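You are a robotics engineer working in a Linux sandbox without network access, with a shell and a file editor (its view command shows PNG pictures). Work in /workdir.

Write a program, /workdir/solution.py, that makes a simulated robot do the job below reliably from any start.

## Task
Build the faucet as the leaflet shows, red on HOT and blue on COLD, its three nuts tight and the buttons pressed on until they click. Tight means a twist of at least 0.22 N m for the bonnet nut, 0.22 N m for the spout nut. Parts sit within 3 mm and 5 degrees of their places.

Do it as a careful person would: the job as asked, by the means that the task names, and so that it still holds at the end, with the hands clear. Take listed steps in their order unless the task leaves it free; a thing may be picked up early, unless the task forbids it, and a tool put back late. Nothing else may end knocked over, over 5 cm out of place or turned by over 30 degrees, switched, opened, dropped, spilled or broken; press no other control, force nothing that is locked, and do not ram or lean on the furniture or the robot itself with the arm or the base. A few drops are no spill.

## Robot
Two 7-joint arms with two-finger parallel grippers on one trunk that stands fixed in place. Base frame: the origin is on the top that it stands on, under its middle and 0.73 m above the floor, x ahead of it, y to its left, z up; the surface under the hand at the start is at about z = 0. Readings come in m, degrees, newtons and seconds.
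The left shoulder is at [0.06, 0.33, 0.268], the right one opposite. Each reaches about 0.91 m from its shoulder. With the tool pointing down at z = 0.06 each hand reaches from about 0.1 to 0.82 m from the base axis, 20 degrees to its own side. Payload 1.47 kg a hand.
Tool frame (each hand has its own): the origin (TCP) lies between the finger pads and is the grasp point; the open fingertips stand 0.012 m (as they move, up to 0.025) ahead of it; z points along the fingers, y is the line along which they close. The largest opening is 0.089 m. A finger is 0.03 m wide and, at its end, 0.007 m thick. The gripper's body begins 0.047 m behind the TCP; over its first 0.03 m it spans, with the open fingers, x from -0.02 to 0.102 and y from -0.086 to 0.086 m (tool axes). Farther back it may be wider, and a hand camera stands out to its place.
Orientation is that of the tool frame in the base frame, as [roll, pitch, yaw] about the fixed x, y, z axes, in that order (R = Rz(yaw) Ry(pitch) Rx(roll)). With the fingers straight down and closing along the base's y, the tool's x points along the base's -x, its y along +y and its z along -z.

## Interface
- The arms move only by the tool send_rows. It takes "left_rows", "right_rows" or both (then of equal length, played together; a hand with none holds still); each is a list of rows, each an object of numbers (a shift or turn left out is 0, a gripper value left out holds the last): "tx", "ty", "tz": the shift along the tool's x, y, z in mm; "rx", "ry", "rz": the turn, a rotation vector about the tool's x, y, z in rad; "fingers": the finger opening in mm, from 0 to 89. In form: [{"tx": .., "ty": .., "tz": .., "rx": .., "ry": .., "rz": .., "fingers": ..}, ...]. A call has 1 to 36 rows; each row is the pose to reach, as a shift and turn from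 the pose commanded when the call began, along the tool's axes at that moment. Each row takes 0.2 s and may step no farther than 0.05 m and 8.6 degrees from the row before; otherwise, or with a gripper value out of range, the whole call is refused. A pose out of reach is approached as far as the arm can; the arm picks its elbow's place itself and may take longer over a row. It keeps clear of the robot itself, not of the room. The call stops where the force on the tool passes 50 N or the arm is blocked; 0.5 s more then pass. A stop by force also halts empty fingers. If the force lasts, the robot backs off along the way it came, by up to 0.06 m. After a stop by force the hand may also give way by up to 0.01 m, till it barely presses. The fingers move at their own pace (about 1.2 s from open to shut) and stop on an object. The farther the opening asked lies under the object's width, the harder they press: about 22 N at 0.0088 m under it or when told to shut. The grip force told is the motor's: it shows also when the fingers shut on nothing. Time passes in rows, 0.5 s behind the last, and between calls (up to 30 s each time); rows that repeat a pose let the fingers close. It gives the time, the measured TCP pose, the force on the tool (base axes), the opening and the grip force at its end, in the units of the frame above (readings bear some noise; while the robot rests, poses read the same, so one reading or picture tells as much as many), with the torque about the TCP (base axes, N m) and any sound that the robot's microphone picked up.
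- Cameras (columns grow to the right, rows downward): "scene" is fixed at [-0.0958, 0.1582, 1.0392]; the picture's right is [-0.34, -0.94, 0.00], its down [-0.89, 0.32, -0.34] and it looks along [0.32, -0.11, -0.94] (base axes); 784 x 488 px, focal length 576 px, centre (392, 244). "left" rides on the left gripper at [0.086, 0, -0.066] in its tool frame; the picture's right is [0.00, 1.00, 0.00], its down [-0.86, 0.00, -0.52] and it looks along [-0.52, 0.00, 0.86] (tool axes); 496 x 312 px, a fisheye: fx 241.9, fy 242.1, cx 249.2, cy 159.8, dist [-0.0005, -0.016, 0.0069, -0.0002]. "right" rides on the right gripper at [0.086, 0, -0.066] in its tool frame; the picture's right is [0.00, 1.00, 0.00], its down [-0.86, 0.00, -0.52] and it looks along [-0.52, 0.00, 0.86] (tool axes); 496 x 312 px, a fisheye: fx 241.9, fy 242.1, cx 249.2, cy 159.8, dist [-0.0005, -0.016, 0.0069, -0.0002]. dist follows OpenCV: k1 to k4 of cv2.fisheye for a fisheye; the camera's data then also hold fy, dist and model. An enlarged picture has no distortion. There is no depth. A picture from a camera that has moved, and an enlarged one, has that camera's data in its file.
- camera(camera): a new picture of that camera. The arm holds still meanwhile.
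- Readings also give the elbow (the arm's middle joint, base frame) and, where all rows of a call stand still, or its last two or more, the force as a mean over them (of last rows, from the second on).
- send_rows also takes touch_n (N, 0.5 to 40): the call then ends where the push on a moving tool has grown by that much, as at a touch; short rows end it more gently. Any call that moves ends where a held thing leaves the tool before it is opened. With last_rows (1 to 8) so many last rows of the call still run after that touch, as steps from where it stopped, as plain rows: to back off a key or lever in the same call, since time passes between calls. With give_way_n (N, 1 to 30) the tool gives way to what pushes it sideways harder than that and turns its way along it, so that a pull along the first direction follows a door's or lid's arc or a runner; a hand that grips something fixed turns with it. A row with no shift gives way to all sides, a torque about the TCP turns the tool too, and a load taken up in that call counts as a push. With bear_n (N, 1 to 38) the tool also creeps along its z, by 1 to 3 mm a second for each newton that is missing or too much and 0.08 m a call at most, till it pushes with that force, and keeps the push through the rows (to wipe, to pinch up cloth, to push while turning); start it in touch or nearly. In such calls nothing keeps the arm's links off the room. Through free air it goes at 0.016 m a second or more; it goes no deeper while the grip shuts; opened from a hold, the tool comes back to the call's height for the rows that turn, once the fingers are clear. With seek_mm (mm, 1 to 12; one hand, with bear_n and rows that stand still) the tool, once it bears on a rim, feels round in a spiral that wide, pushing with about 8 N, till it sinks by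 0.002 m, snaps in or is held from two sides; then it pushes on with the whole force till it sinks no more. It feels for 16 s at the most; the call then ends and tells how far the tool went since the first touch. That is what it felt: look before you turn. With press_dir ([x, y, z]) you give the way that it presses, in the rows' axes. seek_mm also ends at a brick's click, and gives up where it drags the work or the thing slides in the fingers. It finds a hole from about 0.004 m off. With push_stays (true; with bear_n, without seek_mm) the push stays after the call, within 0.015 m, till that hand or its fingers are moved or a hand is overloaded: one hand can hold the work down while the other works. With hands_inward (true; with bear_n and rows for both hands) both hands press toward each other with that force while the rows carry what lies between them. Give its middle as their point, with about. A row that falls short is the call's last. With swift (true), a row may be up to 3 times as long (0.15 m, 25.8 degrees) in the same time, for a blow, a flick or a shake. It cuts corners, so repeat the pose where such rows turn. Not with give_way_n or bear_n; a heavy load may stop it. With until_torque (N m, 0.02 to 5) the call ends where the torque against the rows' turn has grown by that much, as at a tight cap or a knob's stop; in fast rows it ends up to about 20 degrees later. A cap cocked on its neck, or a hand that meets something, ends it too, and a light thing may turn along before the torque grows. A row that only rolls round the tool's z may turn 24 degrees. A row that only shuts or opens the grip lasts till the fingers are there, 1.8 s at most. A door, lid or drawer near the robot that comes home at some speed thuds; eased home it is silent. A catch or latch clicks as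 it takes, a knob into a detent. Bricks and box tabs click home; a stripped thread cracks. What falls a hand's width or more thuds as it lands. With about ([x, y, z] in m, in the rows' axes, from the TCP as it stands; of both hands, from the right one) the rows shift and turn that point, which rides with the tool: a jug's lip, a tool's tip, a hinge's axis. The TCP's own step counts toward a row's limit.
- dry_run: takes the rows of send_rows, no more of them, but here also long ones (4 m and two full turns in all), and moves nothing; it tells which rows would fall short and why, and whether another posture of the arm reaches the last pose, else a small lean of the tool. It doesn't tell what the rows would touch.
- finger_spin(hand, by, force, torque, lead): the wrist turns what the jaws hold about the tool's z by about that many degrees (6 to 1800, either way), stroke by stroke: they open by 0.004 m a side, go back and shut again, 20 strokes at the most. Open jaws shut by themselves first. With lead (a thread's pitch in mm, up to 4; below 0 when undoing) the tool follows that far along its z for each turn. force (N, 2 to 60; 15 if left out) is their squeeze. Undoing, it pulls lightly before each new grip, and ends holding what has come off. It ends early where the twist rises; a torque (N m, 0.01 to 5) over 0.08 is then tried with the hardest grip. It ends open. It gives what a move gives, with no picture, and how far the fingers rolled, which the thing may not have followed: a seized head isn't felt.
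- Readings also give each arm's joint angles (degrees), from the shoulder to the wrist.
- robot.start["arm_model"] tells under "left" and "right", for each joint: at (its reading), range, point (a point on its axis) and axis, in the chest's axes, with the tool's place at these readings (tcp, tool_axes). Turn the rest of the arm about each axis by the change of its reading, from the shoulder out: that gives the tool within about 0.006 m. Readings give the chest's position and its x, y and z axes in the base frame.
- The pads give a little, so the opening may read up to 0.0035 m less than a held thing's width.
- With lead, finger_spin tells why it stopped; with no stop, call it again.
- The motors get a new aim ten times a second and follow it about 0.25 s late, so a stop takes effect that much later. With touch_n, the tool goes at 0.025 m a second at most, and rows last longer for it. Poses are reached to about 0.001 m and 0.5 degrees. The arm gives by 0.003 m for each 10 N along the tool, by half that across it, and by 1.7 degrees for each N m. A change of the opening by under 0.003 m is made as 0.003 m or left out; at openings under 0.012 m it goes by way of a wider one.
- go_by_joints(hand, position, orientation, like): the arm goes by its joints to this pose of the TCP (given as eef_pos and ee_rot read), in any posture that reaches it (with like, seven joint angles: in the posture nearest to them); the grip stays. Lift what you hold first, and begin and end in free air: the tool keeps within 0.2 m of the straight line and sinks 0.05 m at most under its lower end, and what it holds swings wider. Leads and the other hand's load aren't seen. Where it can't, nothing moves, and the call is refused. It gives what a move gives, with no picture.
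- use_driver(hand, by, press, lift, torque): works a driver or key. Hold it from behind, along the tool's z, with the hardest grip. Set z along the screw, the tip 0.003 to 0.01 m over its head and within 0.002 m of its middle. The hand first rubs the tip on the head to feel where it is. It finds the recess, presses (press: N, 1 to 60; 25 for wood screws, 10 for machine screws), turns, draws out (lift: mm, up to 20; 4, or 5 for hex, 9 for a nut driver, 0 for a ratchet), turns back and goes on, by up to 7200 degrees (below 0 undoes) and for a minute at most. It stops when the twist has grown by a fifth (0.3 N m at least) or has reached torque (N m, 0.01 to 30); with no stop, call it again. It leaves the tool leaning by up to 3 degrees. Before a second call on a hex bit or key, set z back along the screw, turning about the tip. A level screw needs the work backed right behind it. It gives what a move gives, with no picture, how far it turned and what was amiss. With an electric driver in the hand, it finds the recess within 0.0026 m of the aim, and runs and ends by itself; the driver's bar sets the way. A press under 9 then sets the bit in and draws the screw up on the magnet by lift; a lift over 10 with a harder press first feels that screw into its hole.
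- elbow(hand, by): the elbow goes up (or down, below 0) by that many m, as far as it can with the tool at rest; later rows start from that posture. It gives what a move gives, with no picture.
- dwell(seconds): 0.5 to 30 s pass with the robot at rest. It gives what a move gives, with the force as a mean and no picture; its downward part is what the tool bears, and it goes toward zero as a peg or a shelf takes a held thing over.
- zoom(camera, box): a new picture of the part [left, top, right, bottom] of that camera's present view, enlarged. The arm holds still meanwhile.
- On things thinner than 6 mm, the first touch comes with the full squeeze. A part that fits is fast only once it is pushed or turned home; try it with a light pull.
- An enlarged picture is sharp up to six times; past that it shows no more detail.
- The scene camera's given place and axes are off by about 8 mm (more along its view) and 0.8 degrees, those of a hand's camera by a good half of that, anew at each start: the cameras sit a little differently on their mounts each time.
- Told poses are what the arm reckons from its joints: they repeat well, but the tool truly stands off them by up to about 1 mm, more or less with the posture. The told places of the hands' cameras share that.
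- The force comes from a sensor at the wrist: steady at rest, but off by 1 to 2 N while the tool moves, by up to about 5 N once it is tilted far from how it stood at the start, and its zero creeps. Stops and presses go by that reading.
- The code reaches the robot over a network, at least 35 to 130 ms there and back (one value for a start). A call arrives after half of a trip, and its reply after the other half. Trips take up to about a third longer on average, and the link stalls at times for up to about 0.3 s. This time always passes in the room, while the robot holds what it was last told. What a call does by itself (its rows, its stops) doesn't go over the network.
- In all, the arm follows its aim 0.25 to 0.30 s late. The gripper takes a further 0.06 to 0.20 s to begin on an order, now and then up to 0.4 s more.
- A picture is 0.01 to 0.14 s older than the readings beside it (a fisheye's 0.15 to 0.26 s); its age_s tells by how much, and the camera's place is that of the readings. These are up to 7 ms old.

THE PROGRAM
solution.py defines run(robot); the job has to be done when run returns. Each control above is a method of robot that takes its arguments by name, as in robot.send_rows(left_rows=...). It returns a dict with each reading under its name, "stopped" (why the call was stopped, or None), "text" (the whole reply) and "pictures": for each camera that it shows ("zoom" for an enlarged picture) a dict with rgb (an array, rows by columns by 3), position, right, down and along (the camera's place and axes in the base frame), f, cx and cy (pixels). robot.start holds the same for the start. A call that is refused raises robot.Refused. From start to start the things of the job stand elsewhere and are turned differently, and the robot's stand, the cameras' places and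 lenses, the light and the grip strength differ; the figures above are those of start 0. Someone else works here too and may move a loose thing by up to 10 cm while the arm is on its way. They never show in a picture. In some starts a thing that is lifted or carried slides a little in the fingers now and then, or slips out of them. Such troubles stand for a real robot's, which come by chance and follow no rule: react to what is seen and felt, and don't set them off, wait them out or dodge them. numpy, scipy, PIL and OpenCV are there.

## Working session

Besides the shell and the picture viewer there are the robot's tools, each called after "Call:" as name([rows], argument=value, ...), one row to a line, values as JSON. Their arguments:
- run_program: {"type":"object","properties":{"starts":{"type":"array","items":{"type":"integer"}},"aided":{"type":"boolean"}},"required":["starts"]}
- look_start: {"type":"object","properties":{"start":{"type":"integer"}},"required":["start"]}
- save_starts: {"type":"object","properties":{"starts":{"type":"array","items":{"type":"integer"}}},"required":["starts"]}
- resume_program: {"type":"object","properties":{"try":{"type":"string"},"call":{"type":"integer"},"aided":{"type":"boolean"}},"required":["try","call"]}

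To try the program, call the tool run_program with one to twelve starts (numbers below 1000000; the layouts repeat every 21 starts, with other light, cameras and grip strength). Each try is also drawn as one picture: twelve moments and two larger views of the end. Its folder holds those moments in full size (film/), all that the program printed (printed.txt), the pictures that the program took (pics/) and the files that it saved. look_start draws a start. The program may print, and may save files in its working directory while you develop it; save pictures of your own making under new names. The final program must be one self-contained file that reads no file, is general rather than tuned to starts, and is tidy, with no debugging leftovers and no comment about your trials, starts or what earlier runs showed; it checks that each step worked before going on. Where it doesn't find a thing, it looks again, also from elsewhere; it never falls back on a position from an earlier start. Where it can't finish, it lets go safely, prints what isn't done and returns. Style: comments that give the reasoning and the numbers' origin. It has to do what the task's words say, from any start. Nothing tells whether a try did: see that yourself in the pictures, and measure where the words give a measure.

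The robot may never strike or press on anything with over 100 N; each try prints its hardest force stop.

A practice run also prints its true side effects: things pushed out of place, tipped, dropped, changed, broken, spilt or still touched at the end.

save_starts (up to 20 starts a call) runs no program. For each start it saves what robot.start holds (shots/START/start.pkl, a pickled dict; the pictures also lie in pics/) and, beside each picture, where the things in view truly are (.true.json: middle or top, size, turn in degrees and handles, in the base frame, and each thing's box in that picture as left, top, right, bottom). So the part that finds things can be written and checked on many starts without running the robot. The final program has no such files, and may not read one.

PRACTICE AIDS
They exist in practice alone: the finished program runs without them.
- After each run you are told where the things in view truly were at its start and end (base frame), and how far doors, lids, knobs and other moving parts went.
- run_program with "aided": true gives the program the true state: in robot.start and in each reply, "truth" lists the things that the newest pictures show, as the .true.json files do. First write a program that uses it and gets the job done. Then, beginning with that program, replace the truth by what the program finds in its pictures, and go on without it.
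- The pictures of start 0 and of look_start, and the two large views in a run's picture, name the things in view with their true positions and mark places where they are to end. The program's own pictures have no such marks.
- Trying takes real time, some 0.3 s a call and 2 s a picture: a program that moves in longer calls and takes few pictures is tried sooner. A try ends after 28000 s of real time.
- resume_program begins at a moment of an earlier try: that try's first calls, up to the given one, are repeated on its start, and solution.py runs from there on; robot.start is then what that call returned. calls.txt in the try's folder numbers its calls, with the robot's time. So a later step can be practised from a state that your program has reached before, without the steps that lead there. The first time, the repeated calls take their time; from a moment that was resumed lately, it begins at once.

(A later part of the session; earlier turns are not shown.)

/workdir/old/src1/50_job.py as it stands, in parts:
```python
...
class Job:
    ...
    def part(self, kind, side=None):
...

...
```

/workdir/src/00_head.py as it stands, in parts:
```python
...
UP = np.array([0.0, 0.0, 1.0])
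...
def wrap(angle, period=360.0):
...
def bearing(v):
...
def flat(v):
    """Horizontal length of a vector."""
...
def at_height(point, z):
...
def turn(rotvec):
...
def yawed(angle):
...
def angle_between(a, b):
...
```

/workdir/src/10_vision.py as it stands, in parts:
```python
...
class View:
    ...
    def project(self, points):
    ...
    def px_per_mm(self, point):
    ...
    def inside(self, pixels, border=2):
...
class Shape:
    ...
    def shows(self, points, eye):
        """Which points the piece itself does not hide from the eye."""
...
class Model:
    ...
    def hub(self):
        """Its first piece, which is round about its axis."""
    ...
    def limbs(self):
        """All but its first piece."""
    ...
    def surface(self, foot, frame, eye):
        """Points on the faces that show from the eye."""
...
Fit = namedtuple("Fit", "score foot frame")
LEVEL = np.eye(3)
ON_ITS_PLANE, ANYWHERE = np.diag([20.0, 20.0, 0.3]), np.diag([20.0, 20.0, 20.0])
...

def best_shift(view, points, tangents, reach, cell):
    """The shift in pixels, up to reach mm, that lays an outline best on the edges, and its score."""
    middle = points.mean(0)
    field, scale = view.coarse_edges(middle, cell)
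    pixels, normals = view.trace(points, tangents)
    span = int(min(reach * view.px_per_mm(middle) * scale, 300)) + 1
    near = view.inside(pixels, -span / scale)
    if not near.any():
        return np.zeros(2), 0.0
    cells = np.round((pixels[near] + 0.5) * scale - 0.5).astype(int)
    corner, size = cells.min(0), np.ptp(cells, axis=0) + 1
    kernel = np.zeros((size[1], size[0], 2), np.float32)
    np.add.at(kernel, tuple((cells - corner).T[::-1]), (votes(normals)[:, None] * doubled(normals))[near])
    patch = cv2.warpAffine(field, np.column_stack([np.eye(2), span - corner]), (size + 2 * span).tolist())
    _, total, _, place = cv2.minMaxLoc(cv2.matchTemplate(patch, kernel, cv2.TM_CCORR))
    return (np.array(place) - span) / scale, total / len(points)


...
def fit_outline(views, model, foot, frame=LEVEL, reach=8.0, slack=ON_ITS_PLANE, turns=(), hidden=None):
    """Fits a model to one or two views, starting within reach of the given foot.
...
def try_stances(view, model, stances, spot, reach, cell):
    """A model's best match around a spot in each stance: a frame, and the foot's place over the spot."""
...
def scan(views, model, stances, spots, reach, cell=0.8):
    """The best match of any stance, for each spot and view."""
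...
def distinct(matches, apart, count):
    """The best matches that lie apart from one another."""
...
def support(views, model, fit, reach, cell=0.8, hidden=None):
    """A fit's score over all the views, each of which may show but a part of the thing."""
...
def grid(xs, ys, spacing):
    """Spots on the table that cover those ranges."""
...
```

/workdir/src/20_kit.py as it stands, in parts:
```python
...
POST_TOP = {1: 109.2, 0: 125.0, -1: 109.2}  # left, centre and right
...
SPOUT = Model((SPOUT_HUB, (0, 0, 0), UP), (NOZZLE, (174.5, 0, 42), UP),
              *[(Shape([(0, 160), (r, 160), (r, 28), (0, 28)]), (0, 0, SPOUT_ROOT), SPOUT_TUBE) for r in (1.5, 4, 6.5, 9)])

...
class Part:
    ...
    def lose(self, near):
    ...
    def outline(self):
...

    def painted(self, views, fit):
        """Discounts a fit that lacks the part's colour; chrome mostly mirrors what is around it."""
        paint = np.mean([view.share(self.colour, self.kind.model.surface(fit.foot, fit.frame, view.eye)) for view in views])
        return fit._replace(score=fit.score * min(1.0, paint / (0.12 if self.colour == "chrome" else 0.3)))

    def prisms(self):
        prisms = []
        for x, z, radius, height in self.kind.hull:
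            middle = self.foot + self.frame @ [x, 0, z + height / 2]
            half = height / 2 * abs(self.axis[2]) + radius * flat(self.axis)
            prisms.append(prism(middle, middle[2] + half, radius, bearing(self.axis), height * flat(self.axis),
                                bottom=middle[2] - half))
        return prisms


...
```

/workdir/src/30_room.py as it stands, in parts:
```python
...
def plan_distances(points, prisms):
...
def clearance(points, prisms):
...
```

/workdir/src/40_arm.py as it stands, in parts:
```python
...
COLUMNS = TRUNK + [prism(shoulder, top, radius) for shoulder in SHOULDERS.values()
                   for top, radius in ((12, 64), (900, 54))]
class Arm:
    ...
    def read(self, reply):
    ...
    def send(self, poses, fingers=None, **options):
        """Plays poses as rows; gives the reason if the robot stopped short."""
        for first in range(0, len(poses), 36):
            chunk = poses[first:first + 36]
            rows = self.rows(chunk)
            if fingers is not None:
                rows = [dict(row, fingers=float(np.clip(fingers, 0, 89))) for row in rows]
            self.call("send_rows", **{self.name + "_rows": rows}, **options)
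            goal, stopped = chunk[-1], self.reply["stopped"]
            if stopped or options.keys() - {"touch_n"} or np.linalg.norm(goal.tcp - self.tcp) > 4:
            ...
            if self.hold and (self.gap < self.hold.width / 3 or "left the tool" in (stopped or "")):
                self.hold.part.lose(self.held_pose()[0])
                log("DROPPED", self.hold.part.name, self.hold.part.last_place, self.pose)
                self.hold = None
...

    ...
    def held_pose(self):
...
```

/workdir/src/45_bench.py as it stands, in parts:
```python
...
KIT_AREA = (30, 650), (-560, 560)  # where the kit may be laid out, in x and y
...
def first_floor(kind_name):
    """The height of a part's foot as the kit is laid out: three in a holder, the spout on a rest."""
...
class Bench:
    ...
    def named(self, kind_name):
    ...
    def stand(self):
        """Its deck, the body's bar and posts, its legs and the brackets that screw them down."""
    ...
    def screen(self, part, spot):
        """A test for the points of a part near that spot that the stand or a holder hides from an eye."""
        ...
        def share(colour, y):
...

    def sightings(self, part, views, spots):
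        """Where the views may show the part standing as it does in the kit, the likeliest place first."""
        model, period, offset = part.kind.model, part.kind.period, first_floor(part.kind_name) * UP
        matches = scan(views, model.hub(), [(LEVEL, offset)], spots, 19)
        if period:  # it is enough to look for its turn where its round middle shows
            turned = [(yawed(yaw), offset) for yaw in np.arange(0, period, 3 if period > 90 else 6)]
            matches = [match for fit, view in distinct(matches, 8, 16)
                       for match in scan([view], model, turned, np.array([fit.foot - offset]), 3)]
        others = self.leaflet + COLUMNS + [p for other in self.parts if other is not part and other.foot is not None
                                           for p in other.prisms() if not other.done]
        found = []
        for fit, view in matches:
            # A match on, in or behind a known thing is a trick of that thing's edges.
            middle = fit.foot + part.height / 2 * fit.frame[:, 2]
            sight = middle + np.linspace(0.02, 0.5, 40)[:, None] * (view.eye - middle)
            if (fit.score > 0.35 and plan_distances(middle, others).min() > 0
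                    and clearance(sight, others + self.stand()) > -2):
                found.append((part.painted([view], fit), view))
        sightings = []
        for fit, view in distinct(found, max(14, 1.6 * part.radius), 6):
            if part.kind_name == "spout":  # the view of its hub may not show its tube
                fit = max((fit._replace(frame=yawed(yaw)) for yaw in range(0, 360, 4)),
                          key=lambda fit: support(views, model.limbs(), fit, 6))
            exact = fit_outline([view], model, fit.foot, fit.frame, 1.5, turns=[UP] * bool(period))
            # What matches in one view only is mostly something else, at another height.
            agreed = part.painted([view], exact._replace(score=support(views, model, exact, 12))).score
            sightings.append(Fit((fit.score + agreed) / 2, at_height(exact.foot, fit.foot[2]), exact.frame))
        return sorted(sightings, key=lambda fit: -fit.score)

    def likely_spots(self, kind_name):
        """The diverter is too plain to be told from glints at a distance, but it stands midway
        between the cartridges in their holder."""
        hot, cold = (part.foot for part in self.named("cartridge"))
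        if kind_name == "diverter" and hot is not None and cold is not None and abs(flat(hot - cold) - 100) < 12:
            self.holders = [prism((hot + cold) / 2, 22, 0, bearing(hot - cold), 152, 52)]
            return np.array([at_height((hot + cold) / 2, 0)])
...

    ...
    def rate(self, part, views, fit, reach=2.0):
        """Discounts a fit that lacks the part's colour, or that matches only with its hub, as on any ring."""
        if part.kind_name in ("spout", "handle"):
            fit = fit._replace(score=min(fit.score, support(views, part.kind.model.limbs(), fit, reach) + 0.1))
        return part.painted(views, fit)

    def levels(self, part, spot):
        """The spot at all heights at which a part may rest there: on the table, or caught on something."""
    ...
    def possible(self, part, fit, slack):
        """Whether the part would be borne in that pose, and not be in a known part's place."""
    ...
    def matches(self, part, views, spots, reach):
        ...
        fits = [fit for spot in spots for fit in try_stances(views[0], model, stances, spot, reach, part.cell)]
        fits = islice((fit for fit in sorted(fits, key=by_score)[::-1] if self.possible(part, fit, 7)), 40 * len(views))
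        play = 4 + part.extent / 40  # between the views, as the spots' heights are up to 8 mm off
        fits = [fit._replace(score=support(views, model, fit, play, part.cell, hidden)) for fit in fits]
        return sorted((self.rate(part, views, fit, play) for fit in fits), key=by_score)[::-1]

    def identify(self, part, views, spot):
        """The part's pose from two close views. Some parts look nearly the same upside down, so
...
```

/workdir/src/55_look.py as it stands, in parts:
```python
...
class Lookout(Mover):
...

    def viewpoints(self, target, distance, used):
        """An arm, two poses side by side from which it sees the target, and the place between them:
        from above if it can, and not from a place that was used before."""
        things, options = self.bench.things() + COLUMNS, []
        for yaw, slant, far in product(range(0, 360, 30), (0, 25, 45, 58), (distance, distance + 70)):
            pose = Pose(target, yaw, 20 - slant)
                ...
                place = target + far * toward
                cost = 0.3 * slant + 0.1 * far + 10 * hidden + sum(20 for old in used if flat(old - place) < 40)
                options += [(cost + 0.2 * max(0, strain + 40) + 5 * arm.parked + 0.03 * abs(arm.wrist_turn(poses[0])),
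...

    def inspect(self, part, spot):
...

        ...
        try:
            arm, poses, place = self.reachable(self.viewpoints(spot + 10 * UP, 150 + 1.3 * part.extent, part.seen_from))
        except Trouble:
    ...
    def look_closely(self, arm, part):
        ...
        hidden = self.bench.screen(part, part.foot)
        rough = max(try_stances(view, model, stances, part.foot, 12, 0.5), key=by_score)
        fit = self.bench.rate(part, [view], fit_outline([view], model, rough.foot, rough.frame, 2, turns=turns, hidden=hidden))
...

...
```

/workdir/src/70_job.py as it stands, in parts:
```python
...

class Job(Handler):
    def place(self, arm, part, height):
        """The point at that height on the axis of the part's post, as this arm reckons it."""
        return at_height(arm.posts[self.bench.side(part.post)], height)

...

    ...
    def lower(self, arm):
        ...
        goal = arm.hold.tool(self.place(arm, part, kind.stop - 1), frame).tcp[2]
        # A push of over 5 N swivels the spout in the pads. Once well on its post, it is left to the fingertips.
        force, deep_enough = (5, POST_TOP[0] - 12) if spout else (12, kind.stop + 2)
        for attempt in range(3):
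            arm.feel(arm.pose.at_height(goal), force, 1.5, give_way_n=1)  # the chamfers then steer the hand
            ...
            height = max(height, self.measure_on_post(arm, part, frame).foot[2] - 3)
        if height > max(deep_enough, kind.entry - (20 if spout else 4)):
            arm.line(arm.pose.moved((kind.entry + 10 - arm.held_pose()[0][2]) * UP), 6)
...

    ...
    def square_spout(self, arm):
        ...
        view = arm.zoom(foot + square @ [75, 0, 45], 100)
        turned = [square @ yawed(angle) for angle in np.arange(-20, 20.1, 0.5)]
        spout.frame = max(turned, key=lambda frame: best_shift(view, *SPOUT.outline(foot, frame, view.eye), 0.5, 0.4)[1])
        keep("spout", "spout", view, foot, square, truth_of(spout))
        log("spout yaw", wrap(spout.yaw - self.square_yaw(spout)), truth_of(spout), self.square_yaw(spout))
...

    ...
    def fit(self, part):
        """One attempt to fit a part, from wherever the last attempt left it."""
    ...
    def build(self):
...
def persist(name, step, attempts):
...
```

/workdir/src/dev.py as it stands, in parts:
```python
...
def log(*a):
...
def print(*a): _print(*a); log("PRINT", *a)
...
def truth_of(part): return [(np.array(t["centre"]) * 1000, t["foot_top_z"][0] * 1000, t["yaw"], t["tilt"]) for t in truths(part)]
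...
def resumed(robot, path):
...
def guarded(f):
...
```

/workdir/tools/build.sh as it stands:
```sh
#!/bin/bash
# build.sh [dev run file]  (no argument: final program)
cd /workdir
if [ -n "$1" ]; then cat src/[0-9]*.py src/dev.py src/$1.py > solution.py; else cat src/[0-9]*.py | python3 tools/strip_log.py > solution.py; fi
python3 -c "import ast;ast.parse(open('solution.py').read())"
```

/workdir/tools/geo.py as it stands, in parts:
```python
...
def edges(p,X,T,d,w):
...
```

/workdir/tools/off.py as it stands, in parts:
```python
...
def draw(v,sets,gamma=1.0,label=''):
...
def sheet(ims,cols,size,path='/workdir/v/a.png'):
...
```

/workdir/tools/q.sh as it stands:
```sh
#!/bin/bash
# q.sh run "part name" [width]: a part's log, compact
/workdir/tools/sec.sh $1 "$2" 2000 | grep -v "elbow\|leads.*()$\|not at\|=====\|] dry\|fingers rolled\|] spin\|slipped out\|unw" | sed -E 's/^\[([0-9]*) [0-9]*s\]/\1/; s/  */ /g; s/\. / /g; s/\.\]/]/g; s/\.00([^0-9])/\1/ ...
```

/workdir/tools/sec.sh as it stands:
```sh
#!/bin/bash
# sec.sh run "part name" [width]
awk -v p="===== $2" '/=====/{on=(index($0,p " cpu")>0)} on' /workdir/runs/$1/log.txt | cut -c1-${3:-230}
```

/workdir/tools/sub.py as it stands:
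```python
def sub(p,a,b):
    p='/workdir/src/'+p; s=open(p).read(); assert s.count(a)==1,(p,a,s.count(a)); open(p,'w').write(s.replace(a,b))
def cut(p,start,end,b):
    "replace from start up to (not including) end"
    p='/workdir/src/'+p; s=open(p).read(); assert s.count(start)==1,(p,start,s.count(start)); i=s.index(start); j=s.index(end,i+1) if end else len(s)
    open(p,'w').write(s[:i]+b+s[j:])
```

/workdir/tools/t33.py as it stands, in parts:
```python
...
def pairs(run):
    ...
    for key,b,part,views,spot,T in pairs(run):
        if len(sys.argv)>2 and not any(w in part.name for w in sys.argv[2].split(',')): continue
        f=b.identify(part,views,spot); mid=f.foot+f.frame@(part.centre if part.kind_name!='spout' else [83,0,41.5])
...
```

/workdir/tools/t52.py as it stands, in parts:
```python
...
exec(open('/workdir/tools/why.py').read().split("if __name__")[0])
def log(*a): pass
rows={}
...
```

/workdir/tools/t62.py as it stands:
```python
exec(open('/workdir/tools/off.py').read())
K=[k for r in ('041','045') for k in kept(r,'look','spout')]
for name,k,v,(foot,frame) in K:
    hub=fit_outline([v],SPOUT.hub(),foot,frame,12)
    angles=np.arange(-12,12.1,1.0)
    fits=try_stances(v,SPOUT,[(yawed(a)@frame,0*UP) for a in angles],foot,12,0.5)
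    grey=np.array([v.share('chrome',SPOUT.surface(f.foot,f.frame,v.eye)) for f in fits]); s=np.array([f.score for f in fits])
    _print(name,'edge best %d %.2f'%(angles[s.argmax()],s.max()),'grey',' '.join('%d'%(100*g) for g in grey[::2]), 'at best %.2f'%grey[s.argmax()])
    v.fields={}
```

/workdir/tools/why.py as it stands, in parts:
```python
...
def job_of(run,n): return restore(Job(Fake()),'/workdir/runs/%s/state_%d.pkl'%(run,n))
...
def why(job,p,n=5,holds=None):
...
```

```bash
cd /workdir; python3 - <<'E'
exec(open('tools/sub.py').read())
cut('20_kit.py','    def painted(self, views, fit):','    def prisms(self):','''    def painted(self, views, fit):
        """Discounts a fit that lacks the part's colour. Chrome mostly mirrors what is around it, except
        for the spout's tube, which has the grey of the ceiling all along."""
        faces = [(view, self.kind.model.surface(fit.foot, fit.frame, view.eye)) for view in views]
        paint = sum(view.share(self.colour, points) for view, points in faces)
        shown = sum(view.inside(view.project(points)).mean() for view, points in faces)
        enough = 0.65 if self.kind_name == "spout" else 0.12 if self.colour == "chrome" else 0.3
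        return fit._replace(score=fit.score * min(1.0, paint / max(shown, 0.7) / enough))

''')
cut('45_bench.py','    def sightings(self, part, views, spots):','    def likely_spots','''    def sightings(self, part, views, spots):
        """Where the views may show the part standing as it does in the kit, the likeliest place first."""
        model, period, offset = part.kind.model, part.kind.period, first_floor(part.kind_name) * UP
        others = self.leaflet + COLUMNS + [p for other in self.parts if other is not part and other.foot is not None
                                           for p in other.prisms() if not other.done]

        def in_the_open(fit, view):
            """A match on, in or behind a known thing is a trick of that thing's edges."""
            middle = fit.foot + part.height / 2 * UP
            sight = middle + np.linspace(0.02, 0.5, 40)[:, None] * (view.eye - middle)
            return plan_distances(middle, others).min() > 0 and clearance(sight, others + self.stand()) > -2

        def with_tube(hub):
            """The view of the spout's hub may not show its tube, so all views of those parts tell its turn."""
            near = [view for view in views if view.inside(view.project(hub.foot), -120 * view.px_per_mm(hub.foot))]
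            return max((self.rate(part, near, hub._replace(frame=yawed(yaw)), 6) for yaw in range(0, 360, 3)), key=by_score)

        def confirmed(fit, view):
            """What matches in one view only is mostly something else, at another height."""
            exact = fit_outline([view], model, fit.foot, fit.frame, 1.5, turns=[UP] * bool(period))
            agreed = part.painted([view], exact._replace(score=support(views, model, exact, 12))).score
            return Fit((fit.score + agreed) / 2, at_height(exact.foot, fit.foot[2]), exact.frame)

        # It is enough to look for a part's turn where its round middle shows.
        matches = [match for match in scan(views, model.hub(), [(LEVEL, offset)], spots, 19) if in_the_open(*match)]
        if part.kind_name == "spout":
            return sorted((with_tube(hub) for hub, _ in distinct(matches, 20, 10)), key=by_score)[::-1]
        if period:
            turned = [(yawed(yaw), offset) for yaw in np.arange(0, period, 3 if period > 90 else 6)]
            matches = [match for fit, view in distinct(matches, 8, 16)
                       for match in scan([view], model, turned, np.array([fit.foot - offset]), 3)]
        matches = [(part.painted([view], fit), view) for fit, view in matches if fit.score > 0.35]
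        return sorted((confirmed(*match) for match in distinct(matches, max(14, 1.6 * part.radius), 6)), key=by_score)[::-1]

''')
sub('55_look.py',"rough = max(try_stances(view, model, stances, part.foot, 12, 0.5), key=by_score)","rough = max((part.painted([view], fit) for fit in try_stances(view, model, stances, part.foot, 12, 0.5)), key=by_score)")
sub('70_job.py','''        turned = [square @ yawed(angle) for angle in np.arange(-20, 20.1, 0.5)]
        spout.frame = max(turned, key=lambda frame: best_shift(view, *SPOUT.outline(foot, frame, view.eye), 0.5, 0.4)[1])
''','''        turned = [(square @ yawed(angle), 0 * UP) for angle in np.arange(-20, 20.1, 0.5)]
        spout.frame = max((spout.painted([view], fit) for fit in try_stances(view, SPOUT, turned, foot, 0.5, 0.4)),
                          key=by_score).frame
''')
E
cat > tools/t63.py <<'E'
"""survey of later runs: all parts against the state that the run had"""
exec(open('/workdir/tools/why.py').read().split("if __name__")[0])
import resource
runs=sorted(glob.glob('/workdir/runs/04[15]_*'))[int(sys.argv[1])::2]
for run in runs:
    S=glob.glob(run+'/state_*.pkl'); run=run.split('/')[-1]
    if not S: continue
    job=job_of(run,min(int(f.split('_')[-1][:-4]) for f in S))
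    V=[v for vs in job.first_views.values() for v in vs]; b=job.bench; t=time.time()
    old=[(p.foot,p.yaw) for p in b.parts]; lines=[]
    for p in b.parts:
        if p.kind_name in ('spout','plate','shroud','handle','spout nut'): p.foot=None
    for k in ('spout','plate','shroud','handle','spout nut'):
        P=b.named(k); F=b.sightings(P[0],V,grid(*KIT_AREA,36)); lines.append(k[:5]+':'+','.join('%d'%(100*f.score) for f in F[:3]))
        for p,f in zip(P,F): p.foot,p.frame=f.foot,f.frame
        if k=='spout': lines.append('%.0fs'%(time.time()-t))
    bad=[]
    for p in b.parts:
        d,y=min((flat(p.foot-f),wrap(p.yaw-y,p.kind.period or 0.001)) for (f,y),q in zip(old,b.parts) if q.kind_name==p.kind_name)
        if d>4 or abs(y)>3: bad.append('%s %s d%.0f y%.0f'%(p.name,p.foot,d,y))
    _print(run,' '.join(lines),bad,resource.getrusage(0).ru_maxrss//1024,'MB',flush=True)
E
sed -i 's/^def log(\*a): pass/def log(*a): pass/' tools/t63.py; cat /tmp/t33_before.txt; timeout 570 python3 tools/t63.py 0 > /tmp/a0.txt 2>&1 & timeout 570 python3 tools/t63.py 1 > /tmp/a1.txt 2>&1; wait; cat /tmp/a0.txt /tmp/a1.txt
```

```text
041_start106 spout:59,27,23 72s plate:84,56,54 shrou:70,64,33 handl:61,58,2 spout:59,47,34 [] 269 MB
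041_start108 spout:59,14,11 86s plate:86,59,57 shrou:71,70,33 handl:61,59,3 spout:60,34,34 [] 274 MB
041_start110 spout:63,27,24 89s plate:91,59,56 shrou:73,68,33 handl:55,48,1 spout:61,36,6 [] 282 MB
041_start112 spout:61,27,26 97s plate:89,52,0 shrou:73,72,29 handl:62,54,13 spout:57,39,34 [] 283 MB
041_start107 spout:59,25,19 73s plate:71,52,41 shrou:72,68,31 handl:57,51,4 spout:59,37,16 ['spout [361.2 326.9  14.5] d0 y-102'] 263 MB
041_start109 spout:59,27,27 71s plate:85,55,51 shrou:71,67,33 handl:62,60,0 spout:64,34,24 [] 274 MB
041_start111 spout:58,19,19 73s plate:75,57 shrou:71,68,37 handl:59,56,5 spout:63,36,35 [] 283 MB
041_start113 spout:56,27,20 77s plate:89,59,53 shrou:71,66,29 handl:57,56,0 spout:66,35,34 [] 283 MB
045_start114 spout:61,29,28 73s plate:86,58,53 shrou:68,65,35 handl:56,55,28 spout:63,21,7 [] 296 MB
```

```bash
cd /workdir; python3 - <<'E'
exec(open('tools/sub.py').read())
cut('45_bench.py','        def with_tube(hub):','        def confirmed(','''        def with_tube(hub, frame):
            """The view that shows the spout's hub may not show its tube."""
            showing = [view for view in views if view.inside(view.project(hub.foot + frame @ part.centre))]
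            return self.rate(part, showing, hub._replace(frame=frame), 6)

''')
sub('45_bench.py','''            return sorted((with_tube(hub) for hub, _ in distinct(matches, 20, 10)), key=by_score)[::-1]
''','''            return ranked(max((with_tube(hub, yawed(yaw)) for yaw in range(0, 360, 3)), key=by_score)
                          for hub, _ in distinct(matches, 20, 10))
''')
sub('45_bench.py',"return sorted((confirmed(*match) for match in distinct(matches, max(14, 1.6 * part.radius), 6)), key=by_score)[::-1]","return ranked(confirmed(*match) for match in distinct(matches, max(14, 1.6 * part.radius), 6))")
sub('45_bench.py',"for fit in sorted(fits, key=by_score)[::-1] if self.possible","for fit in ranked(fits) if self.possible")
sub('45_bench.py',"return sorted((self.rate(part, views, fit, play) for fit in fits), key=by_score)[::-1]","return ranked(self.rate(part, views, fit, play) for fit in fits)")
sub('10_vision.py','''def best_shift(view''','''def ranked(fits):
    return sorted(fits, key=by_score, reverse=True)


def best_shift(view''')
E
sed -i "s#04\[15\]_\*#045_*#" tools/t63.py; cat /tmp/t33_before.txt; timeout 570 python3 tools/t63.py 0 > /tmp/a0.txt 2>&1 & timeout 570 python3 tools/t63.py 1 > /tmp/a1.txt 2>&1; wait; cat /tmp/a0.txt /tmp/a1.txt
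```

```text
spout s1:771 0.56 e1 t13/14 | x0.30 | s2:572 0.41 e5 t20/17 | x0.15 | x0.18 | s4:662 0.38 e4 t96/96 | s50:573 0.48 e1 t95/96 | s54:636 0.56 e16 t14/0 | x0.33 | x0.38 | s57:1035 0.56 e3 t14/14 | s57:1059 0.61 e1 t15/14 | s57:1095 0.52 e1 t14/14 | s115:374 0.50 e3 t3/0 | s115:383 0.56 e12 t8/0 | s115:409 0.57 e1 t14/14 | s115:418 0.53 e3 t14/14 | s115:455 0.64 e2 t13/14 | s115:484 0.59 e2 t17/14 | s115:493 0.57 e5 t14/14 | x0.37 | x0.22 | x0.41s119:322 | x0.42s119:325 | s119:386 0.38 e27 t13/0 | s119:389 0.40 e31 t14/0 | s119:399 0.45 e26 t14/0 | s124:374 0.65 e18 t15/0
spout nut ?0.78/178 | ?0.56/0 | ?0.22/105 | ?0.59/1
045_start115 spout:56,31,28 27s plate:93,59,57 shrou:74,61,34 handl:60,51,10 spout:65,34,16 [] 282 MB
045_start117 spout:60,29,24 33s plate:82,58,29 shrou:65,62,34 handl:58,57,28 spout:63,31,14 [] 285 MB
045_start119 spout:55,30,25 27s plate:66,51,32 shrou:74,67,41 handl:63,58,38 spout:61,45,7 ['spout [295.3 494.1  14.5] d984 y-73'] 285 MB
045_start121 spout:59,25,20 23s plate:81,48,0 shrou:73,71,19 handl:57,54,3 spout:64,17,0 [] 285 MB
045_start123 spout:56,23,22 27s plate:90,57,38 shrou:70,62,37 handl:59,56,0 spout:63,35,10 [] 285 MB
045_start114 spout:61,29,26 27s plate:86,58,53 shrou:68,65,35 handl:56,55,28 spout:63,21,7 [] 287 MB
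045_start116 spout:54,25,13 29s plate:76,51,47 shrou:70,68,35 handl:60,56,4 spout:64,33,16 [] 289 MB
045_start118 spout:58,16,13 26s plate:76,56,43 shrou:70,68,32 handl:62,54,8 spout:56,37,36 [] 289 MB
045_start122 spout:57,24,19 29s plate:72,54,51 shrou:71,69,33 handl:59,58,8 spout:63,33,0 [] 289 MB
045_start124 spout:62,21,17 26s plate:89,58,52 shrou:68,63,33 handl:59,52,0 spout:68,54,39 [] 290 MB
```

```bash
cd /workdir; sed -i "s/if len(sys.argv)>2 and not any(w in part.name for w in sys.argv\[2\].split(',')): continue/if len(sys.argv)>2 and part.kind_name not in sys.argv[2].split(','): continue/" tools/t33.py; timeout 570 python3 tools/t33.py 036,040 spout > /tmp/a0.txt 2>&1 & timeout 570 python3 tools/t33.py 045 spout > /tmp/a1.txt 2>&1; wait; cat /tmp/a0.txt /tmp/a1.txt
```

```text
spout s1:771 0.52 e5 t16/14 | x0.11 | s2:572 0.53 e9 t159/17 | x0.21 | x0.14 | s4:662 0.46 e6 t96/96 | s50:573 0.54 e1 t98/96 | s54:636 0.53 e3 t1/0 | x0.22 | x0.40s54:679 | s57:1035 0.54 e1 t15/14 | s57:1059 0.56 e1 t14/14 | s57:1095 0.52 e2 t11/14
spout s115:374 0.56 e2 t2/0 | s115:383 0.54 e12 t8/0 | s115:409 0.58 e3 t14/14 | s115:418 0.53 e3 t14/14 | s115:455 0.63 e2 t13/14 | s115:484 0.57 e1 t14/14 | s115:493 0.58 e3 t14/14 | x0.41s119:310 | x0.25 | x0.27 | x0.43s119:325 | s119:386 0.38 e27 t14/0 | s119:389 0.37 e28 t13/0 | s119:399 0.33 e35 t97/0 | s124:374 0.57 e16 t14/0
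```

```bash
cd /workdir; cat > tools/t64.py <<'E'
exec(open('/workdir/tools/t33.py').read().split("if sys.argv")[0])
want=sys.argv[1].split(','); ims=[]
for run in sorted({w[:3]+'_start'+w[4:].split(':')[0] for w in want}):
    for key,b,part,views,spot,T in pairs(run):
        if key not in want: continue
        f=b.identify(part,views,spot); t=T[0]
        sets=lambda v:[ol(v,part.kind.model,f)]
        _print(key,'spot',spot,'fit',f.score,f.foot,angle_between(f.frame[:,2],UP),bearing(f.frame[:,0]),'truth',t)
        if t[3] in (0,14):
            fr=yawed(t[2]-90)@turn(np.radians([0,t[3],0])); ft=Fit(0,t[0]-fr@[83,0,41.5],fr)
            g=fit_outline(views,SPOUT,ft.foot,ft.frame,3,ANYWHERE,LEVEL,b.screen(part,spot))
            _print('   from truth',g.score,'rated',b.rate(part,views,g).score,'limbs',support(views,SPOUT.limbs(),g,2),g.foot,angle_between(g.frame[:,2],UP),'possible',b.possible(part,g,6),'levels',[l[2] for l in b.levels(part,spot)])
        ims+=[draw(v,sets(v),label=key) for v in views]
sheet(ims,4,400)
E
python3 tools/t64.py 045s124:374,045s115:383,036s2:572,045s119:386
```

```text
036s2:572 spot [356.7 341.2   0. ] fit 0.5310585212319124 [439.5 320.1  55.9] 158.98605443767096 169.806693510947 truth (array([356., 330.,  44.]), -26.0, -97.0, 17)
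045s115:383 spot [280.3 403.5  15. ] fit 0.5442793861627803 [361.4 410.2  15.3] 7.6232454921153785 -174.79410086001943 truth (array([282., 405.,  56.]), 14.0, -86.0, 0)
   from truth 0.6341298175269292 rated 0.5342703457640945 limbs 0.43427034576409446 [365.1 410.4  14.9] 0.8579247752749632 possible True levels [np.float64(0.0), np.float64(15.0)]
045s119:386 spot [216.1 458.4   0. ] fit 0.38011656471858796 [302.2 497.9   8.8] 14.318455215323985 -155.08179478074433 truth (array([220., 459.,  56.]), 14.0, -65.0, 0)
   from truth 0.7248729121905624 rated 0.5472232273646763 limbs 0.44722322736467635 [294.7 495.7  14.3] 0.6169873464913991 possible False levels [np.float64(0.0)]
045s124:374 spot [398.9 424.1   0. ] fit 0.565810902446575 [487.7 423.6  19.8] 14.0 -179.77775610185614 truth (array([398., 423.,  56.]), 14.0, -88.0, 0)
   from truth 0.6109783661102478 rated 0.512088467488233 limbs 0.412088467488233 [480.8 424.4  15.2] 1.0384114462677452 possible True levels [np.float64(0.0), np.float64(15.0)]
```

View /workdir/v/a.png

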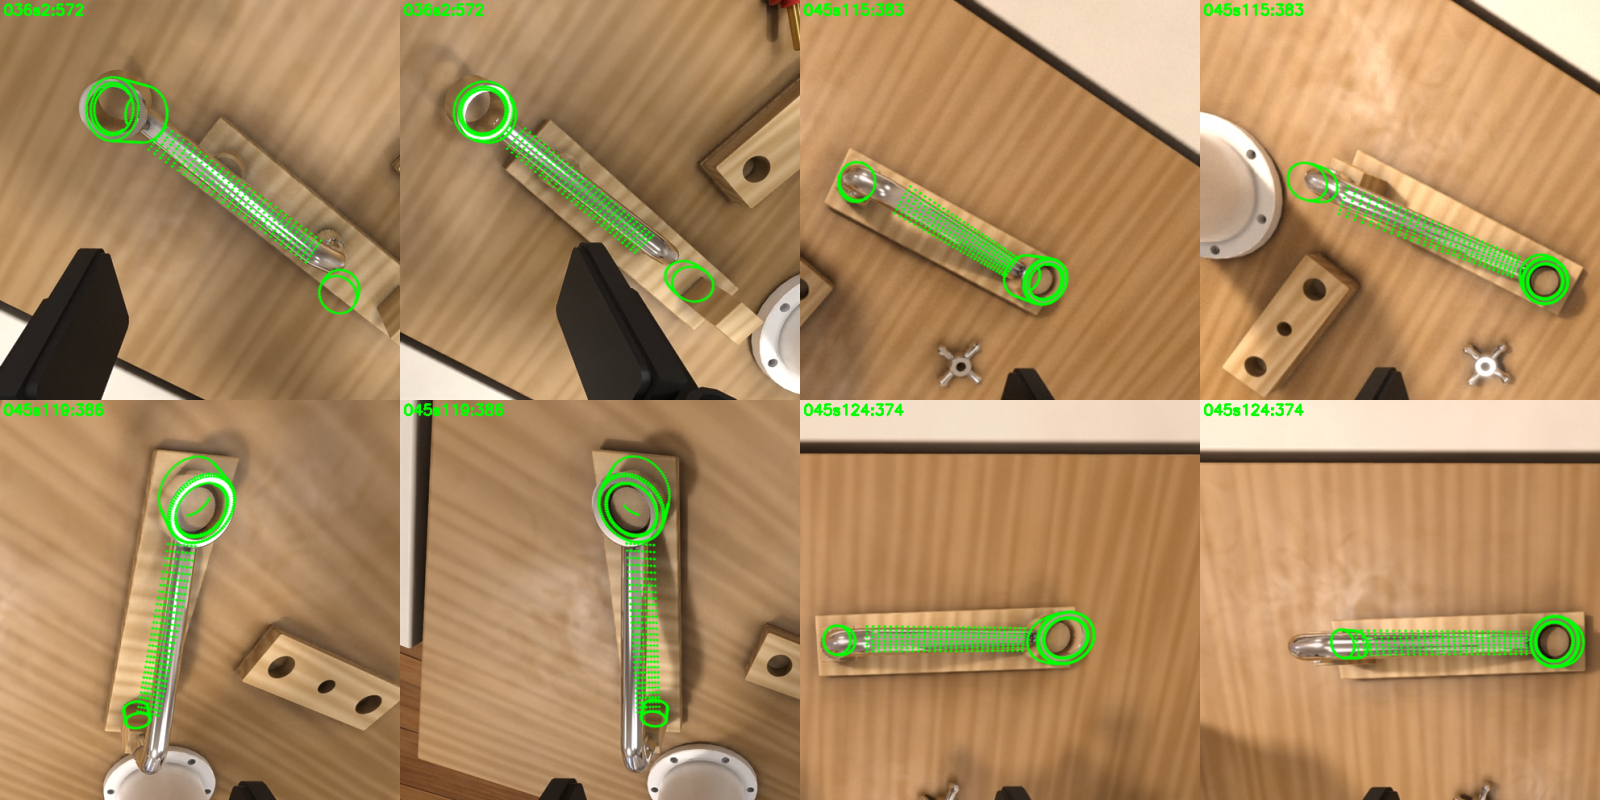

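```bash
cd /workdir; (timeout 570 python3 tools/t33.py 036,040,041,045 handle > /tmp/h0.txt 2>&1 &) ; sleep 3; python3 - <<'E'
exec(open('tools/sub.py').read())
sub('45_bench.py',"fit = fit._replace(score=min(fit.score, support(views, part.kind.model.limbs(), fit, reach) + 0.1))","fit = fit._replace(score=fit.score * min(1.0, support(views, part.kind.model.limbs(), fit, reach) / 0.4))")
E
timeout 570 python3 tools/t33.py 036,040,045 spout > /tmp/a1.txt 2>&1 & sleep 100; timeout 450 python3 tools/t33.py 036,040,041,045 handle > /tmp/h1.txt 2>&1; wait; cat /tmp/a1.txt /tmp/h0.txt /tmp/h1.txt
```

```text
spout s1:771 0.75 e3 t14/14 | x0.09 | s2:572 0.60 e6 t14/17 | x0.16 | x0.08 | s4:662 0.46 e6 t96/96 | s50:573 0.54 e1 t98/96 | s54:636 0.70 e3 t1/0 | x0.17 | x0.34 | s57:1035 0.71 e1 t13/14 | s57:1059 0.68 e1 t15/14 | s57:1095 0.72 e1 t13/14 | s115:374 0.71 e2 t2/0 | s115:383 0.65 e16 t14/0 | s115:409 0.77 e2 t15/14 | s115:418 0.69 e4 t14/14 | s115:455 0.78 e2 t14/14 | s115:484 0.78 e2 t14/14 | s115:493 0.71 e5 t14/14 | x0.41s119:310 | x0.11 | x0.20 | x0.35 | s119:386 0.38 e27 t14/0 | s119:389 0.20 e31 t14/0 | s119:399 0.30 e35 t97/0 | s124:374 0.65 e18 t14/0
handle s1:978 0.65 e1 t1/0 | x0.16 | x0.01 | x0.27 | x0.16 | x0.14 | x0.01 | x0.23 | s3:748 0.57 e1 t2/0 | s4:1046 0.66 e1 t180/180 | s47:832 0.64 e1 t2/0 | s47:892 0.66 e2 t0/0 | x0.22 | s50:791 0.71 e1 t2/0 | s50:851 0.66 e0 t180/180 | s57:1183 0.67 e1 t1/0 | s57:1203 0.72 e1 t1/0 | s57:1250 0.62 e1 t0/0 | s107:456 0.70 e1 t2/0 | s111:390 0.67 e2 t3/0 | s111:409 0.66 e0 t1/0 | s119:528 0.62 e1 t1/0 | x0.21 | s123:448 0.68 e2 t2/0 | x0.22 | x0.22 | s123:558 0.51 e1 t2/0 | x0.35 | s123:570 0.41 e1 t0/0
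handle s1:978 0.72 e1 t2/0 | x0.05 | x0.01 | x0.27 | x0.04 | x0.07 | x0.01 | x0.19 | s3:748 0.57 e1 t2/0 | s4:1046 0.68 e1 t180/180 | s47:832 0.70 e2 t0/0 | s47:892 0.73 e2 t6/0 | x0.13 | s50:791 0.75 e1 t2/0 | s50:851 0.66 e0 t180/180 | s57:1183 0.74 e1 t2/0 | s57:1203 0.74 e1 t1/0 | s57:1250 0.62 e1 t0/0 | s107:456 0.73 e1 t3/0 | s111:390 0.74 e3 t0/0 | s111:409 0.69 e0 t1/0 | s119:528 0.62 e1 t1/0 | x0.10 | s123:448 0.68 e2 t2/0 | x0.12 | x0.16 | s123:558 0.51 e1 t2/0 | x0.17 | s123:570 0.41 e1 t0/0
```

```bash
cd /workdir; python3 - <<'E'
exec(open('tools/sub.py').read())
sub('55_look.py','''    def viewpoints(self, target, distance, used):
        """An arm, two poses side by side from which it sees the target, and the place between them:
        from above if it can, and not from a place that was used before."""
        things, options = self.bench.things() + COLUMNS, []
''','''    def viewpoints(self, part, target):
        """An arm, two poses side by side from which it sees the target, and the place between them:
        from above if it can, and not from a place that was used before. Two views along a long part
        would not tell its slope, so they lie across it as it was last seen."""
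        things, distance, options = self.bench.things() + COLUMNS, 150 + 1.3 * part.extent, []
''')
sub('55_look.py',"cost = 0.3 * slant + 0.1 * far + 10 * hidden + sum(20 for old in used if flat(old - place) < 40)",
'''cost = (0.3 * slant + 0.1 * far + 10 * hidden + sum(20 for old in part.seen_from if flat(old - place) < 40)
                        + 0.3 * (part.extent > 60) * abs(wrap(yaw - part.yaw, 180)))''')
sub('55_look.py',"self.viewpoints(spot + 10 * UP, 150 + 1.3 * part.extent, part.seen_from)","self.viewpoints(part, spot + 10 * UP)")
sub('40_arm.py','''                self.hold.part.lose(self.held_pose()[0])
''','''                foot, self.hold.part.frame = self.held_pose()
                self.hold.part.lose(foot)
''')
sub('20_kit.py',"[(0, 160), (r, 160), (r, 28), (0, 28)]","[(0, 180), (r, 180), (r, 28), (0, 28)]")
E
timeout 570 python3 tools/t33.py 036,040 spout > /tmp/a0.txt 2>&1 & timeout 570 python3 tools/t33.py 045 spout > /tmp/a1.txt 2>&1; wait; cat /tmp/a0.txt /tmp/a1.txt; python3 tools/t62.py | cut -c1-34,80-
```

```text
spout s1:771 0.76 e1 t13/14 | x0.09 | s2:572 0.67 e1 t18/17 | x0.16 | x0.06 | s4:662 0.50 e2 t96/96 | s50:573 0.48 e3 t95/96 | s54:636 0.69 e3 t1/0 | x0.16 | x0.33 | s57:1035 0.71 e2 t13/14 | s57:1059 0.67 e1 t15/14 | s57:1095 0.69 e1 t13/14
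spout s115:374 0.65 e2 t1/0 | s115:383 0.62 e17 t15/0 | s115:409 0.76 e1 t14/14 | s115:418 0.67 e3 t14/14 | s115:455 0.76 e2 t13/14 | s115:484 0.77 e1 t14/14 | s115:493 0.69 e5 t14/14 | x0.36 | x0.07 | x0.27 | x0.29 | s119:386 0.36 e27 t14/0 | s119:389 0.21 e30 t14/0 | s119:399 0.28 e39 t96/0 | s124:374 0.65 e17 t14/0
041s106:320 edge best 1 0.59 grey t 0.85
041s107:309 edge best -10 0.42 gre
041s107:338 edge best 2 0.49 grey t 0.85
041s108:332 edge best 1 0.63 grey t 0.86
041s109:300 edge best 0 0.64 grey  0.87
041s110:341 edge best 0 0.64 grey t 0.87
041s111:292 edge best 0 0.62 grey t 0.87
041s112:298 edge best 0 0.61 grey t 0.87
045s114:361 edge best 0 0.60 grey t 0.88
045s115:362 edge best -2 0.62 greyst 0.88
045s115:388 edge best -12 0.41 grest 0.75
045s115:422 edge best -1 0.55 greyst 0.83
045s115:463 edge best 0 0.70 grey t 0.80
045s115:497 edge best 0 0.69 grey t 0.86
045s116:298 edge best -2 0.64 greyst 0.88
045s117:367 edge best -1 0.62 greyst 0.88
045s118:363 edge best -1 0.60 greyst 0.86
045s119:294 edge best -4 0.42 grey.43
045s119:298 edge best 1 0.38 grey .35
045s119:403 edge best 0 0.57 grey t 0.92
045s119:407 edge best 1 0.56 grey t 0.83
045s122:289 edge best -1 0.61 greyst 0.85
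045s123:314 edge best -1 0.60 greyst 0.87
045s124:362 edge best 5 0.57 grey t 0.22
045s124:378 edge best 1 0.50 grey t 0.91
```

```bash
cd /workdir; cat > tools/t65.py <<'E'
import glob,re,sys,collections
R=collections.defaultdict(list)
for f in sorted(sum((glob.glob('/workdir/runs/%s_*/log.txt'%r) for r in sys.argv[1].split(',')),[])):
    L=open(f).read().split('\n'); run=f.split('/')[-2]; i=0
    for i,l in enumerate(L):
        m=re.search(r'\] in hand (hot |cold )?([a-z ]+?) (-?\d)',l)
        if not m: continue
        kind=m.group(2); seq=[]; lean=None
        for l2 in L[i+1:]:
            m2=re.search(r'\] (lowered|sought) .*?\[([^\]]*)\]',l2)
            if m2:
                z=float(m2.group(2).split()[2]); t=re.search(r'tilt (\d+)',l2)
                if lean is None: lean=float(re.search(r'\((\S+) (\S+) ',l2).group(2))
                seq.append(('L' if m2.group(1)=='lowered' else 's')+'%.0f'%z+('/'+t.group(1) if t and int(t.group(1))>2 else ''))
            elif 'reply' not in l2: break
        if seq: R[kind].append((run[:3]+'s'+run[9:],round(lean),seq))
for k,v in R.items():
    print(k,len(v),'plain leans',collections.Counter(abs(x[1])//8*8+(abs(x[1])%8>4)*8 for x in v if len(x[2])==1).most_common())
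    for x in v:
        if len(x[2])>1: print('    ',x[0],x[1],' '.join(x[2]))
E
python3 tools/t65.py 039,040,041,045
```

```text
plate 24 plain leans [(0, 22), (8, 2)]
diverter 23 plain leans [(16, 8), (24, 6), (0, 4), (32, 3), (8, 2)]
seal 45 plain leans [(16, 14), (0, 10), (32, 8), (24, 7), (8, 5), (40, 1)]
cartridge 44 plain leans [(24, 13), (0, 11), (8, 8), (16, 7), (32, 4), (40, 1)]
ring 22 plain leans [(0, 21), (8, 1)]
bonnet nut 43 plain leans [(0, 25), (8, 11), (16, 5), (24, 1), (32, 1)]
spout 21 plain leans [(0, 11), (8, 4), (16, 2), (24, 1)]
     040s47 1 L123 s85 L86/3
     041s110 0 L123 s96 L96/3
     045s115 0 L125/11 s119 L118/16 s91 L114/34
shroud 44 plain leans [(0, 27), (8, 8), (16, 4), (32, 2), (24, 2)]
     041s106 0 L106 s75 L76
spout nut 19 plain leans [(0, 17), (24, 1), (8, 1)]
handle 46 plain leans [(0, 36), (8, 1), (16, 1)]
     039s52 0 L136/5 s125 L126/3
     040s47 0 L138/7 s124 L126/3
     041s111 0 L139/12 s139 L139/8 s136 L128/3
     045s123 -8 L138/14 s133 L129/23
     045s123 -8 L138/14 s136 L136/13 s135 L135/10
     045s123 -1 L139/7 s126 L126/3
     045s124 0 L139/9 s124 L126/3
     045s124 0 L139/14 s139 L137/11 s131 L131/8
button 43 plain leans [(0, 25), (8, 6), (32, 1)]
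     039s49 0 L149 s143 L143
     039s52 -8 L148/9 s143 L144/11
     040s47 0 L148/8 s143 L143/5
     040s47 0 L146 s144 L144
     040s54 4 L150/92 s147 L147/89 s138 L143/88
     041s106 0 L147/11 s143 L143/4
     041s106 0 L147/4 s141 L141/4
     041s110 0 L148 s143 L143
     041s111 0 L148 s143 L143
     045s119 0 L149 s143 L143
     045s123 0 L150 s144 L144
```

```bash
cd /workdir; python3 - <<'E'
exec(open('tools/sub.py').read())
sub('70_job.py','''        # A push of over 5 N swivels the spout in the pads. Once well on its post, it is left to the fingertips.
        force, deep_enough = (5, POST_TOP[0] - 12) if spout else (12, kind.stop + 2)
''','''        force, deep_enough = 5 if part.kind_name in WELL_ON else 12, WELL_ON.get(part.kind_name, kind.stop + 2)
''')
sub('70_job.py',"if height > max(deep_enough, kind.entry - (20 if spout else 4)):","if height > WELL_ON.get(part.kind_name, max(deep_enough, kind.entry - 4)):")
sub('70_job.py','''

class Job(Handler):''','''# A push of over 5 N swivels these in the pads. With its foot that low, each is left to the fingertips.
WELL_ON = {"spout": 113, "handle": 141}


class Job(Handler):''')
E
grep -n "=====.*handle" runs/045_start123/log.txt runs/045_start124/log.txt runs/041_start111/log.txt
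cat > tools/rs.sh <<'E'
#!/bin/bash
# rs.sh run state last_part_index [attempts]: builds a program that carries on from that state up to a part
cat > /workdir/src/dev_x.py <<F
def run(robot):
    job = resumed(robot, '/workdir/runs/$1/state_$2.pkl')
    def go():
        try:
            for part in job.bench.parts[:$3]:
                for arm in job.arms: arm.heard = ""
                persist("the " + part.name, lambda: job.fit(part), ${4:-4})
        except Trouble as t: print("Giving up:", t)
        log("END", [truth_of(p) for p in job.bench.parts[:$3][-2:]])
    guarded(go)
F
/workdir/tools/build.sh dev_x
E
chmod +x tools/rs.sh
```

```text
runs/045_start123/log.txt:175:[393 1041s] ===== hot handle cpu 153.28
runs/045_start123/log.txt:189:[415 1106s] ===== hot handle cpu 153.82
runs/045_start123/log.txt:213:[475 1281s] ===== hot handle cpu 207.79
runs/045_start123/log.txt:252:[590 1615s] ===== cold handle cpu 367.44
runs/045_start124/log.txt:208:[460 1141s] ===== hot handle cpu 186.72
runs/045_start124/log.txt:221:[485 1200s] ===== cold handle cpu 187.84
runs/041_start111/log.txt:164:[371 939s] ===== hot handle cpu 122.14
runs/041_start111/log.txt:171:[381 956s] ===== hot handle cpu 122.59
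runs/041_start111/log.txt:179:[400 982s] ===== hot handle cpu 125.42
runs/041_start111/log.txt:193:[432 1037s] ===== cold handle cpu 129.33
```

```bash
cd /workdir; tools/rs.sh 045_start123 393 15
```

```text
(no output)
```

Call:
resume_program(try="045_start123", call=393, aided=true)

```text
start 123: the program ran to its end; ended at 1113 s after 45 calls; force stops 0; side effects: none; picture: runs/046_start123/film.png
truly, at the start (base frame, m): cover plate middle [0.209, 0.015, 0.007], turned -80.0 degrees; valve seal middle [0.154, -0.173, 0.007], turned -68.0 degrees; hot cartridge middle [0.099, 0.129, 0.037], turned -77.0 degrees; valve shroud middle [0.283, -0.183, 0.025], turned -92.0 degrees; cross handle middle [0.365, 0.193, 0.008], turned -49.0 degrees; valve seal middle [0.2, -0.179, 0.007], turned -84.0 degrees; cold cartridge middle [0.077, 0.227, 0.037], turned -77.0 degrees; valve shroud middle [0.326, -0.339, 0.025], turned -86.0 degrees; cross handle middle [0.274, 0.228, 0.008], turned -72.0 degrees; spray diverter middle [0.088, 0.178, 0.022], turned -77.0 degrees; bearing ring middle [0.388, -0.325, 0.004], turned -92.0 degrees; swivel spout middle [0.363, 0.381, 0.056], turned -87.0 degrees; bonnet nut middle [0.198, 0.219, 0.009], turned -116.0 degrees; hot button middle [0.277, -0.244, 0.006], turned -67.0 degrees; bonnet nut middle [0.213, 0.309, 0.009], turned -94.0 degrees; cold button middle [0.396, -0.237, 0.006], turned -89.0 degrees
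truly, at the end (base frame, m): cover plate middle [0.31, -0.001, 0.07], turned -90.0 degrees; valve seal middle [0.309, -0.102, 0.08], turned -93.0 degrees; hot cartridge middle [0.31, 0.102, 0.119], turned -47.0 degrees; valve shroud middle [0.309, -0.102, 0.102], turned -81.0 degrees; cross handle middle [0.31, -0.102, 0.135], turned -180.0 degrees; valve seal middle [0.31, 0.103, 0.08], turned -35.0 degrees; cold cartridge middle [0.31, -0.102, 0.119], turned -57.0 degrees; valve shroud middle [0.31, 0.102, 0.102], turned -25.0 degrees; cross handle middle [0.31, 0.102, 0.135], turned -90.0 degrees; spray diverter middle [0.31, 0.001, 0.116], turned -56.0 degrees; bearing ring middle [0.31, 0.0, 0.081], turned -49.0 degrees; swivel spout middle [0.228, 0.003, 0.127], turned -93.0 degrees; bonnet nut middle [0.31, 0.102, 0.109], turned -166.0 degrees; hot button middle [0.277, -0.244, 0.006], turned -67.0 degrees; bonnet nut middle [0.31, -0.102, 0.109], turned -151.0 degrees; cold button middle [0.396, -0.237, 0.006], turned -89.0 degrees
```

```bash
cd /workdir; tools/q.sh 046_start123 "hot handle" 170; tools/q.sh 046_start123 "cold handle" 170; tools/rs.sh 045_start124 460 15
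```

```text
400 plan left ([281 224 106] -27 -8 -0) end 0 pitch 8 23
403 look 0.66 [274 229 -0.2] off [1.9 0.4 -0.2] yaw 18 17
406 gripped 43 27 [-0.7 -0.4 0]
410 in hand 0.54 shift [-0.6 0.3 -0] gap 43 TRUE shift [1.5 0.9 -0.8] tilt 0
412 lowered [-0.2 0.2 148] force [-1 -0.1 -0.4] (-44 -8.10 -0.20) TRUE shift [1.5 1.1 -0.6] tilt 1
413 reply (the left tool went since the first touch: [-0.0003, 0.0005, -0.0179] stopped in row 2 (left hand): it sank and bears again, or is held from two sides)
413 sought [-0.4 0.9 130] force [0.8 -1.3 -1.6]
415 lowered [-0.2 0.7 126] force [-0.9 -0.5 -1] (-44 -8.20 -0.20) TRUE shift [0.9 0.7 -1.7] tilt 3
419 on post 0.55 [-0.9 0.6 -0.8] best (0.55 [308 103 126]) yaw 0.22 (([365 193 8] 0 -49 0) ([310 102 135] 127 -90 0))
421 plan left ([363 193 103] 86 0 0) end 0 pitch 0 23
424 look 0.68 [364 194 -0.1] off [1.1 1 -0.1] yaw 41 41
427 gripped 42 27 [-0.8 -0.3 0.3]
431 in hand 0.68 shift [-0.8 0.4 0.2] gap 42 TRUE shift [-0.1 0.8 -0.1] tilt 0
433 lowered [0.9 -0.4 127] force [-1.2 0.3 2.3] (-44 0.10 0) TRUE shift [-0.1 0.9 0.6] tilt 0
438 on post 0.54 [-0.9 0.4 -1.6] best (0.54 [308 -100 125]) yaw -89 (([310 -102 135] 127 -180 0) ([310 102 135] 127 -90 0))
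438 END ((([310 -102 135] 127 -180 0) ([310 102 135] 127 -90 0)) (([310 -102 135] 127 -180 0) ([310 102 135] 127 -90 0)))
```

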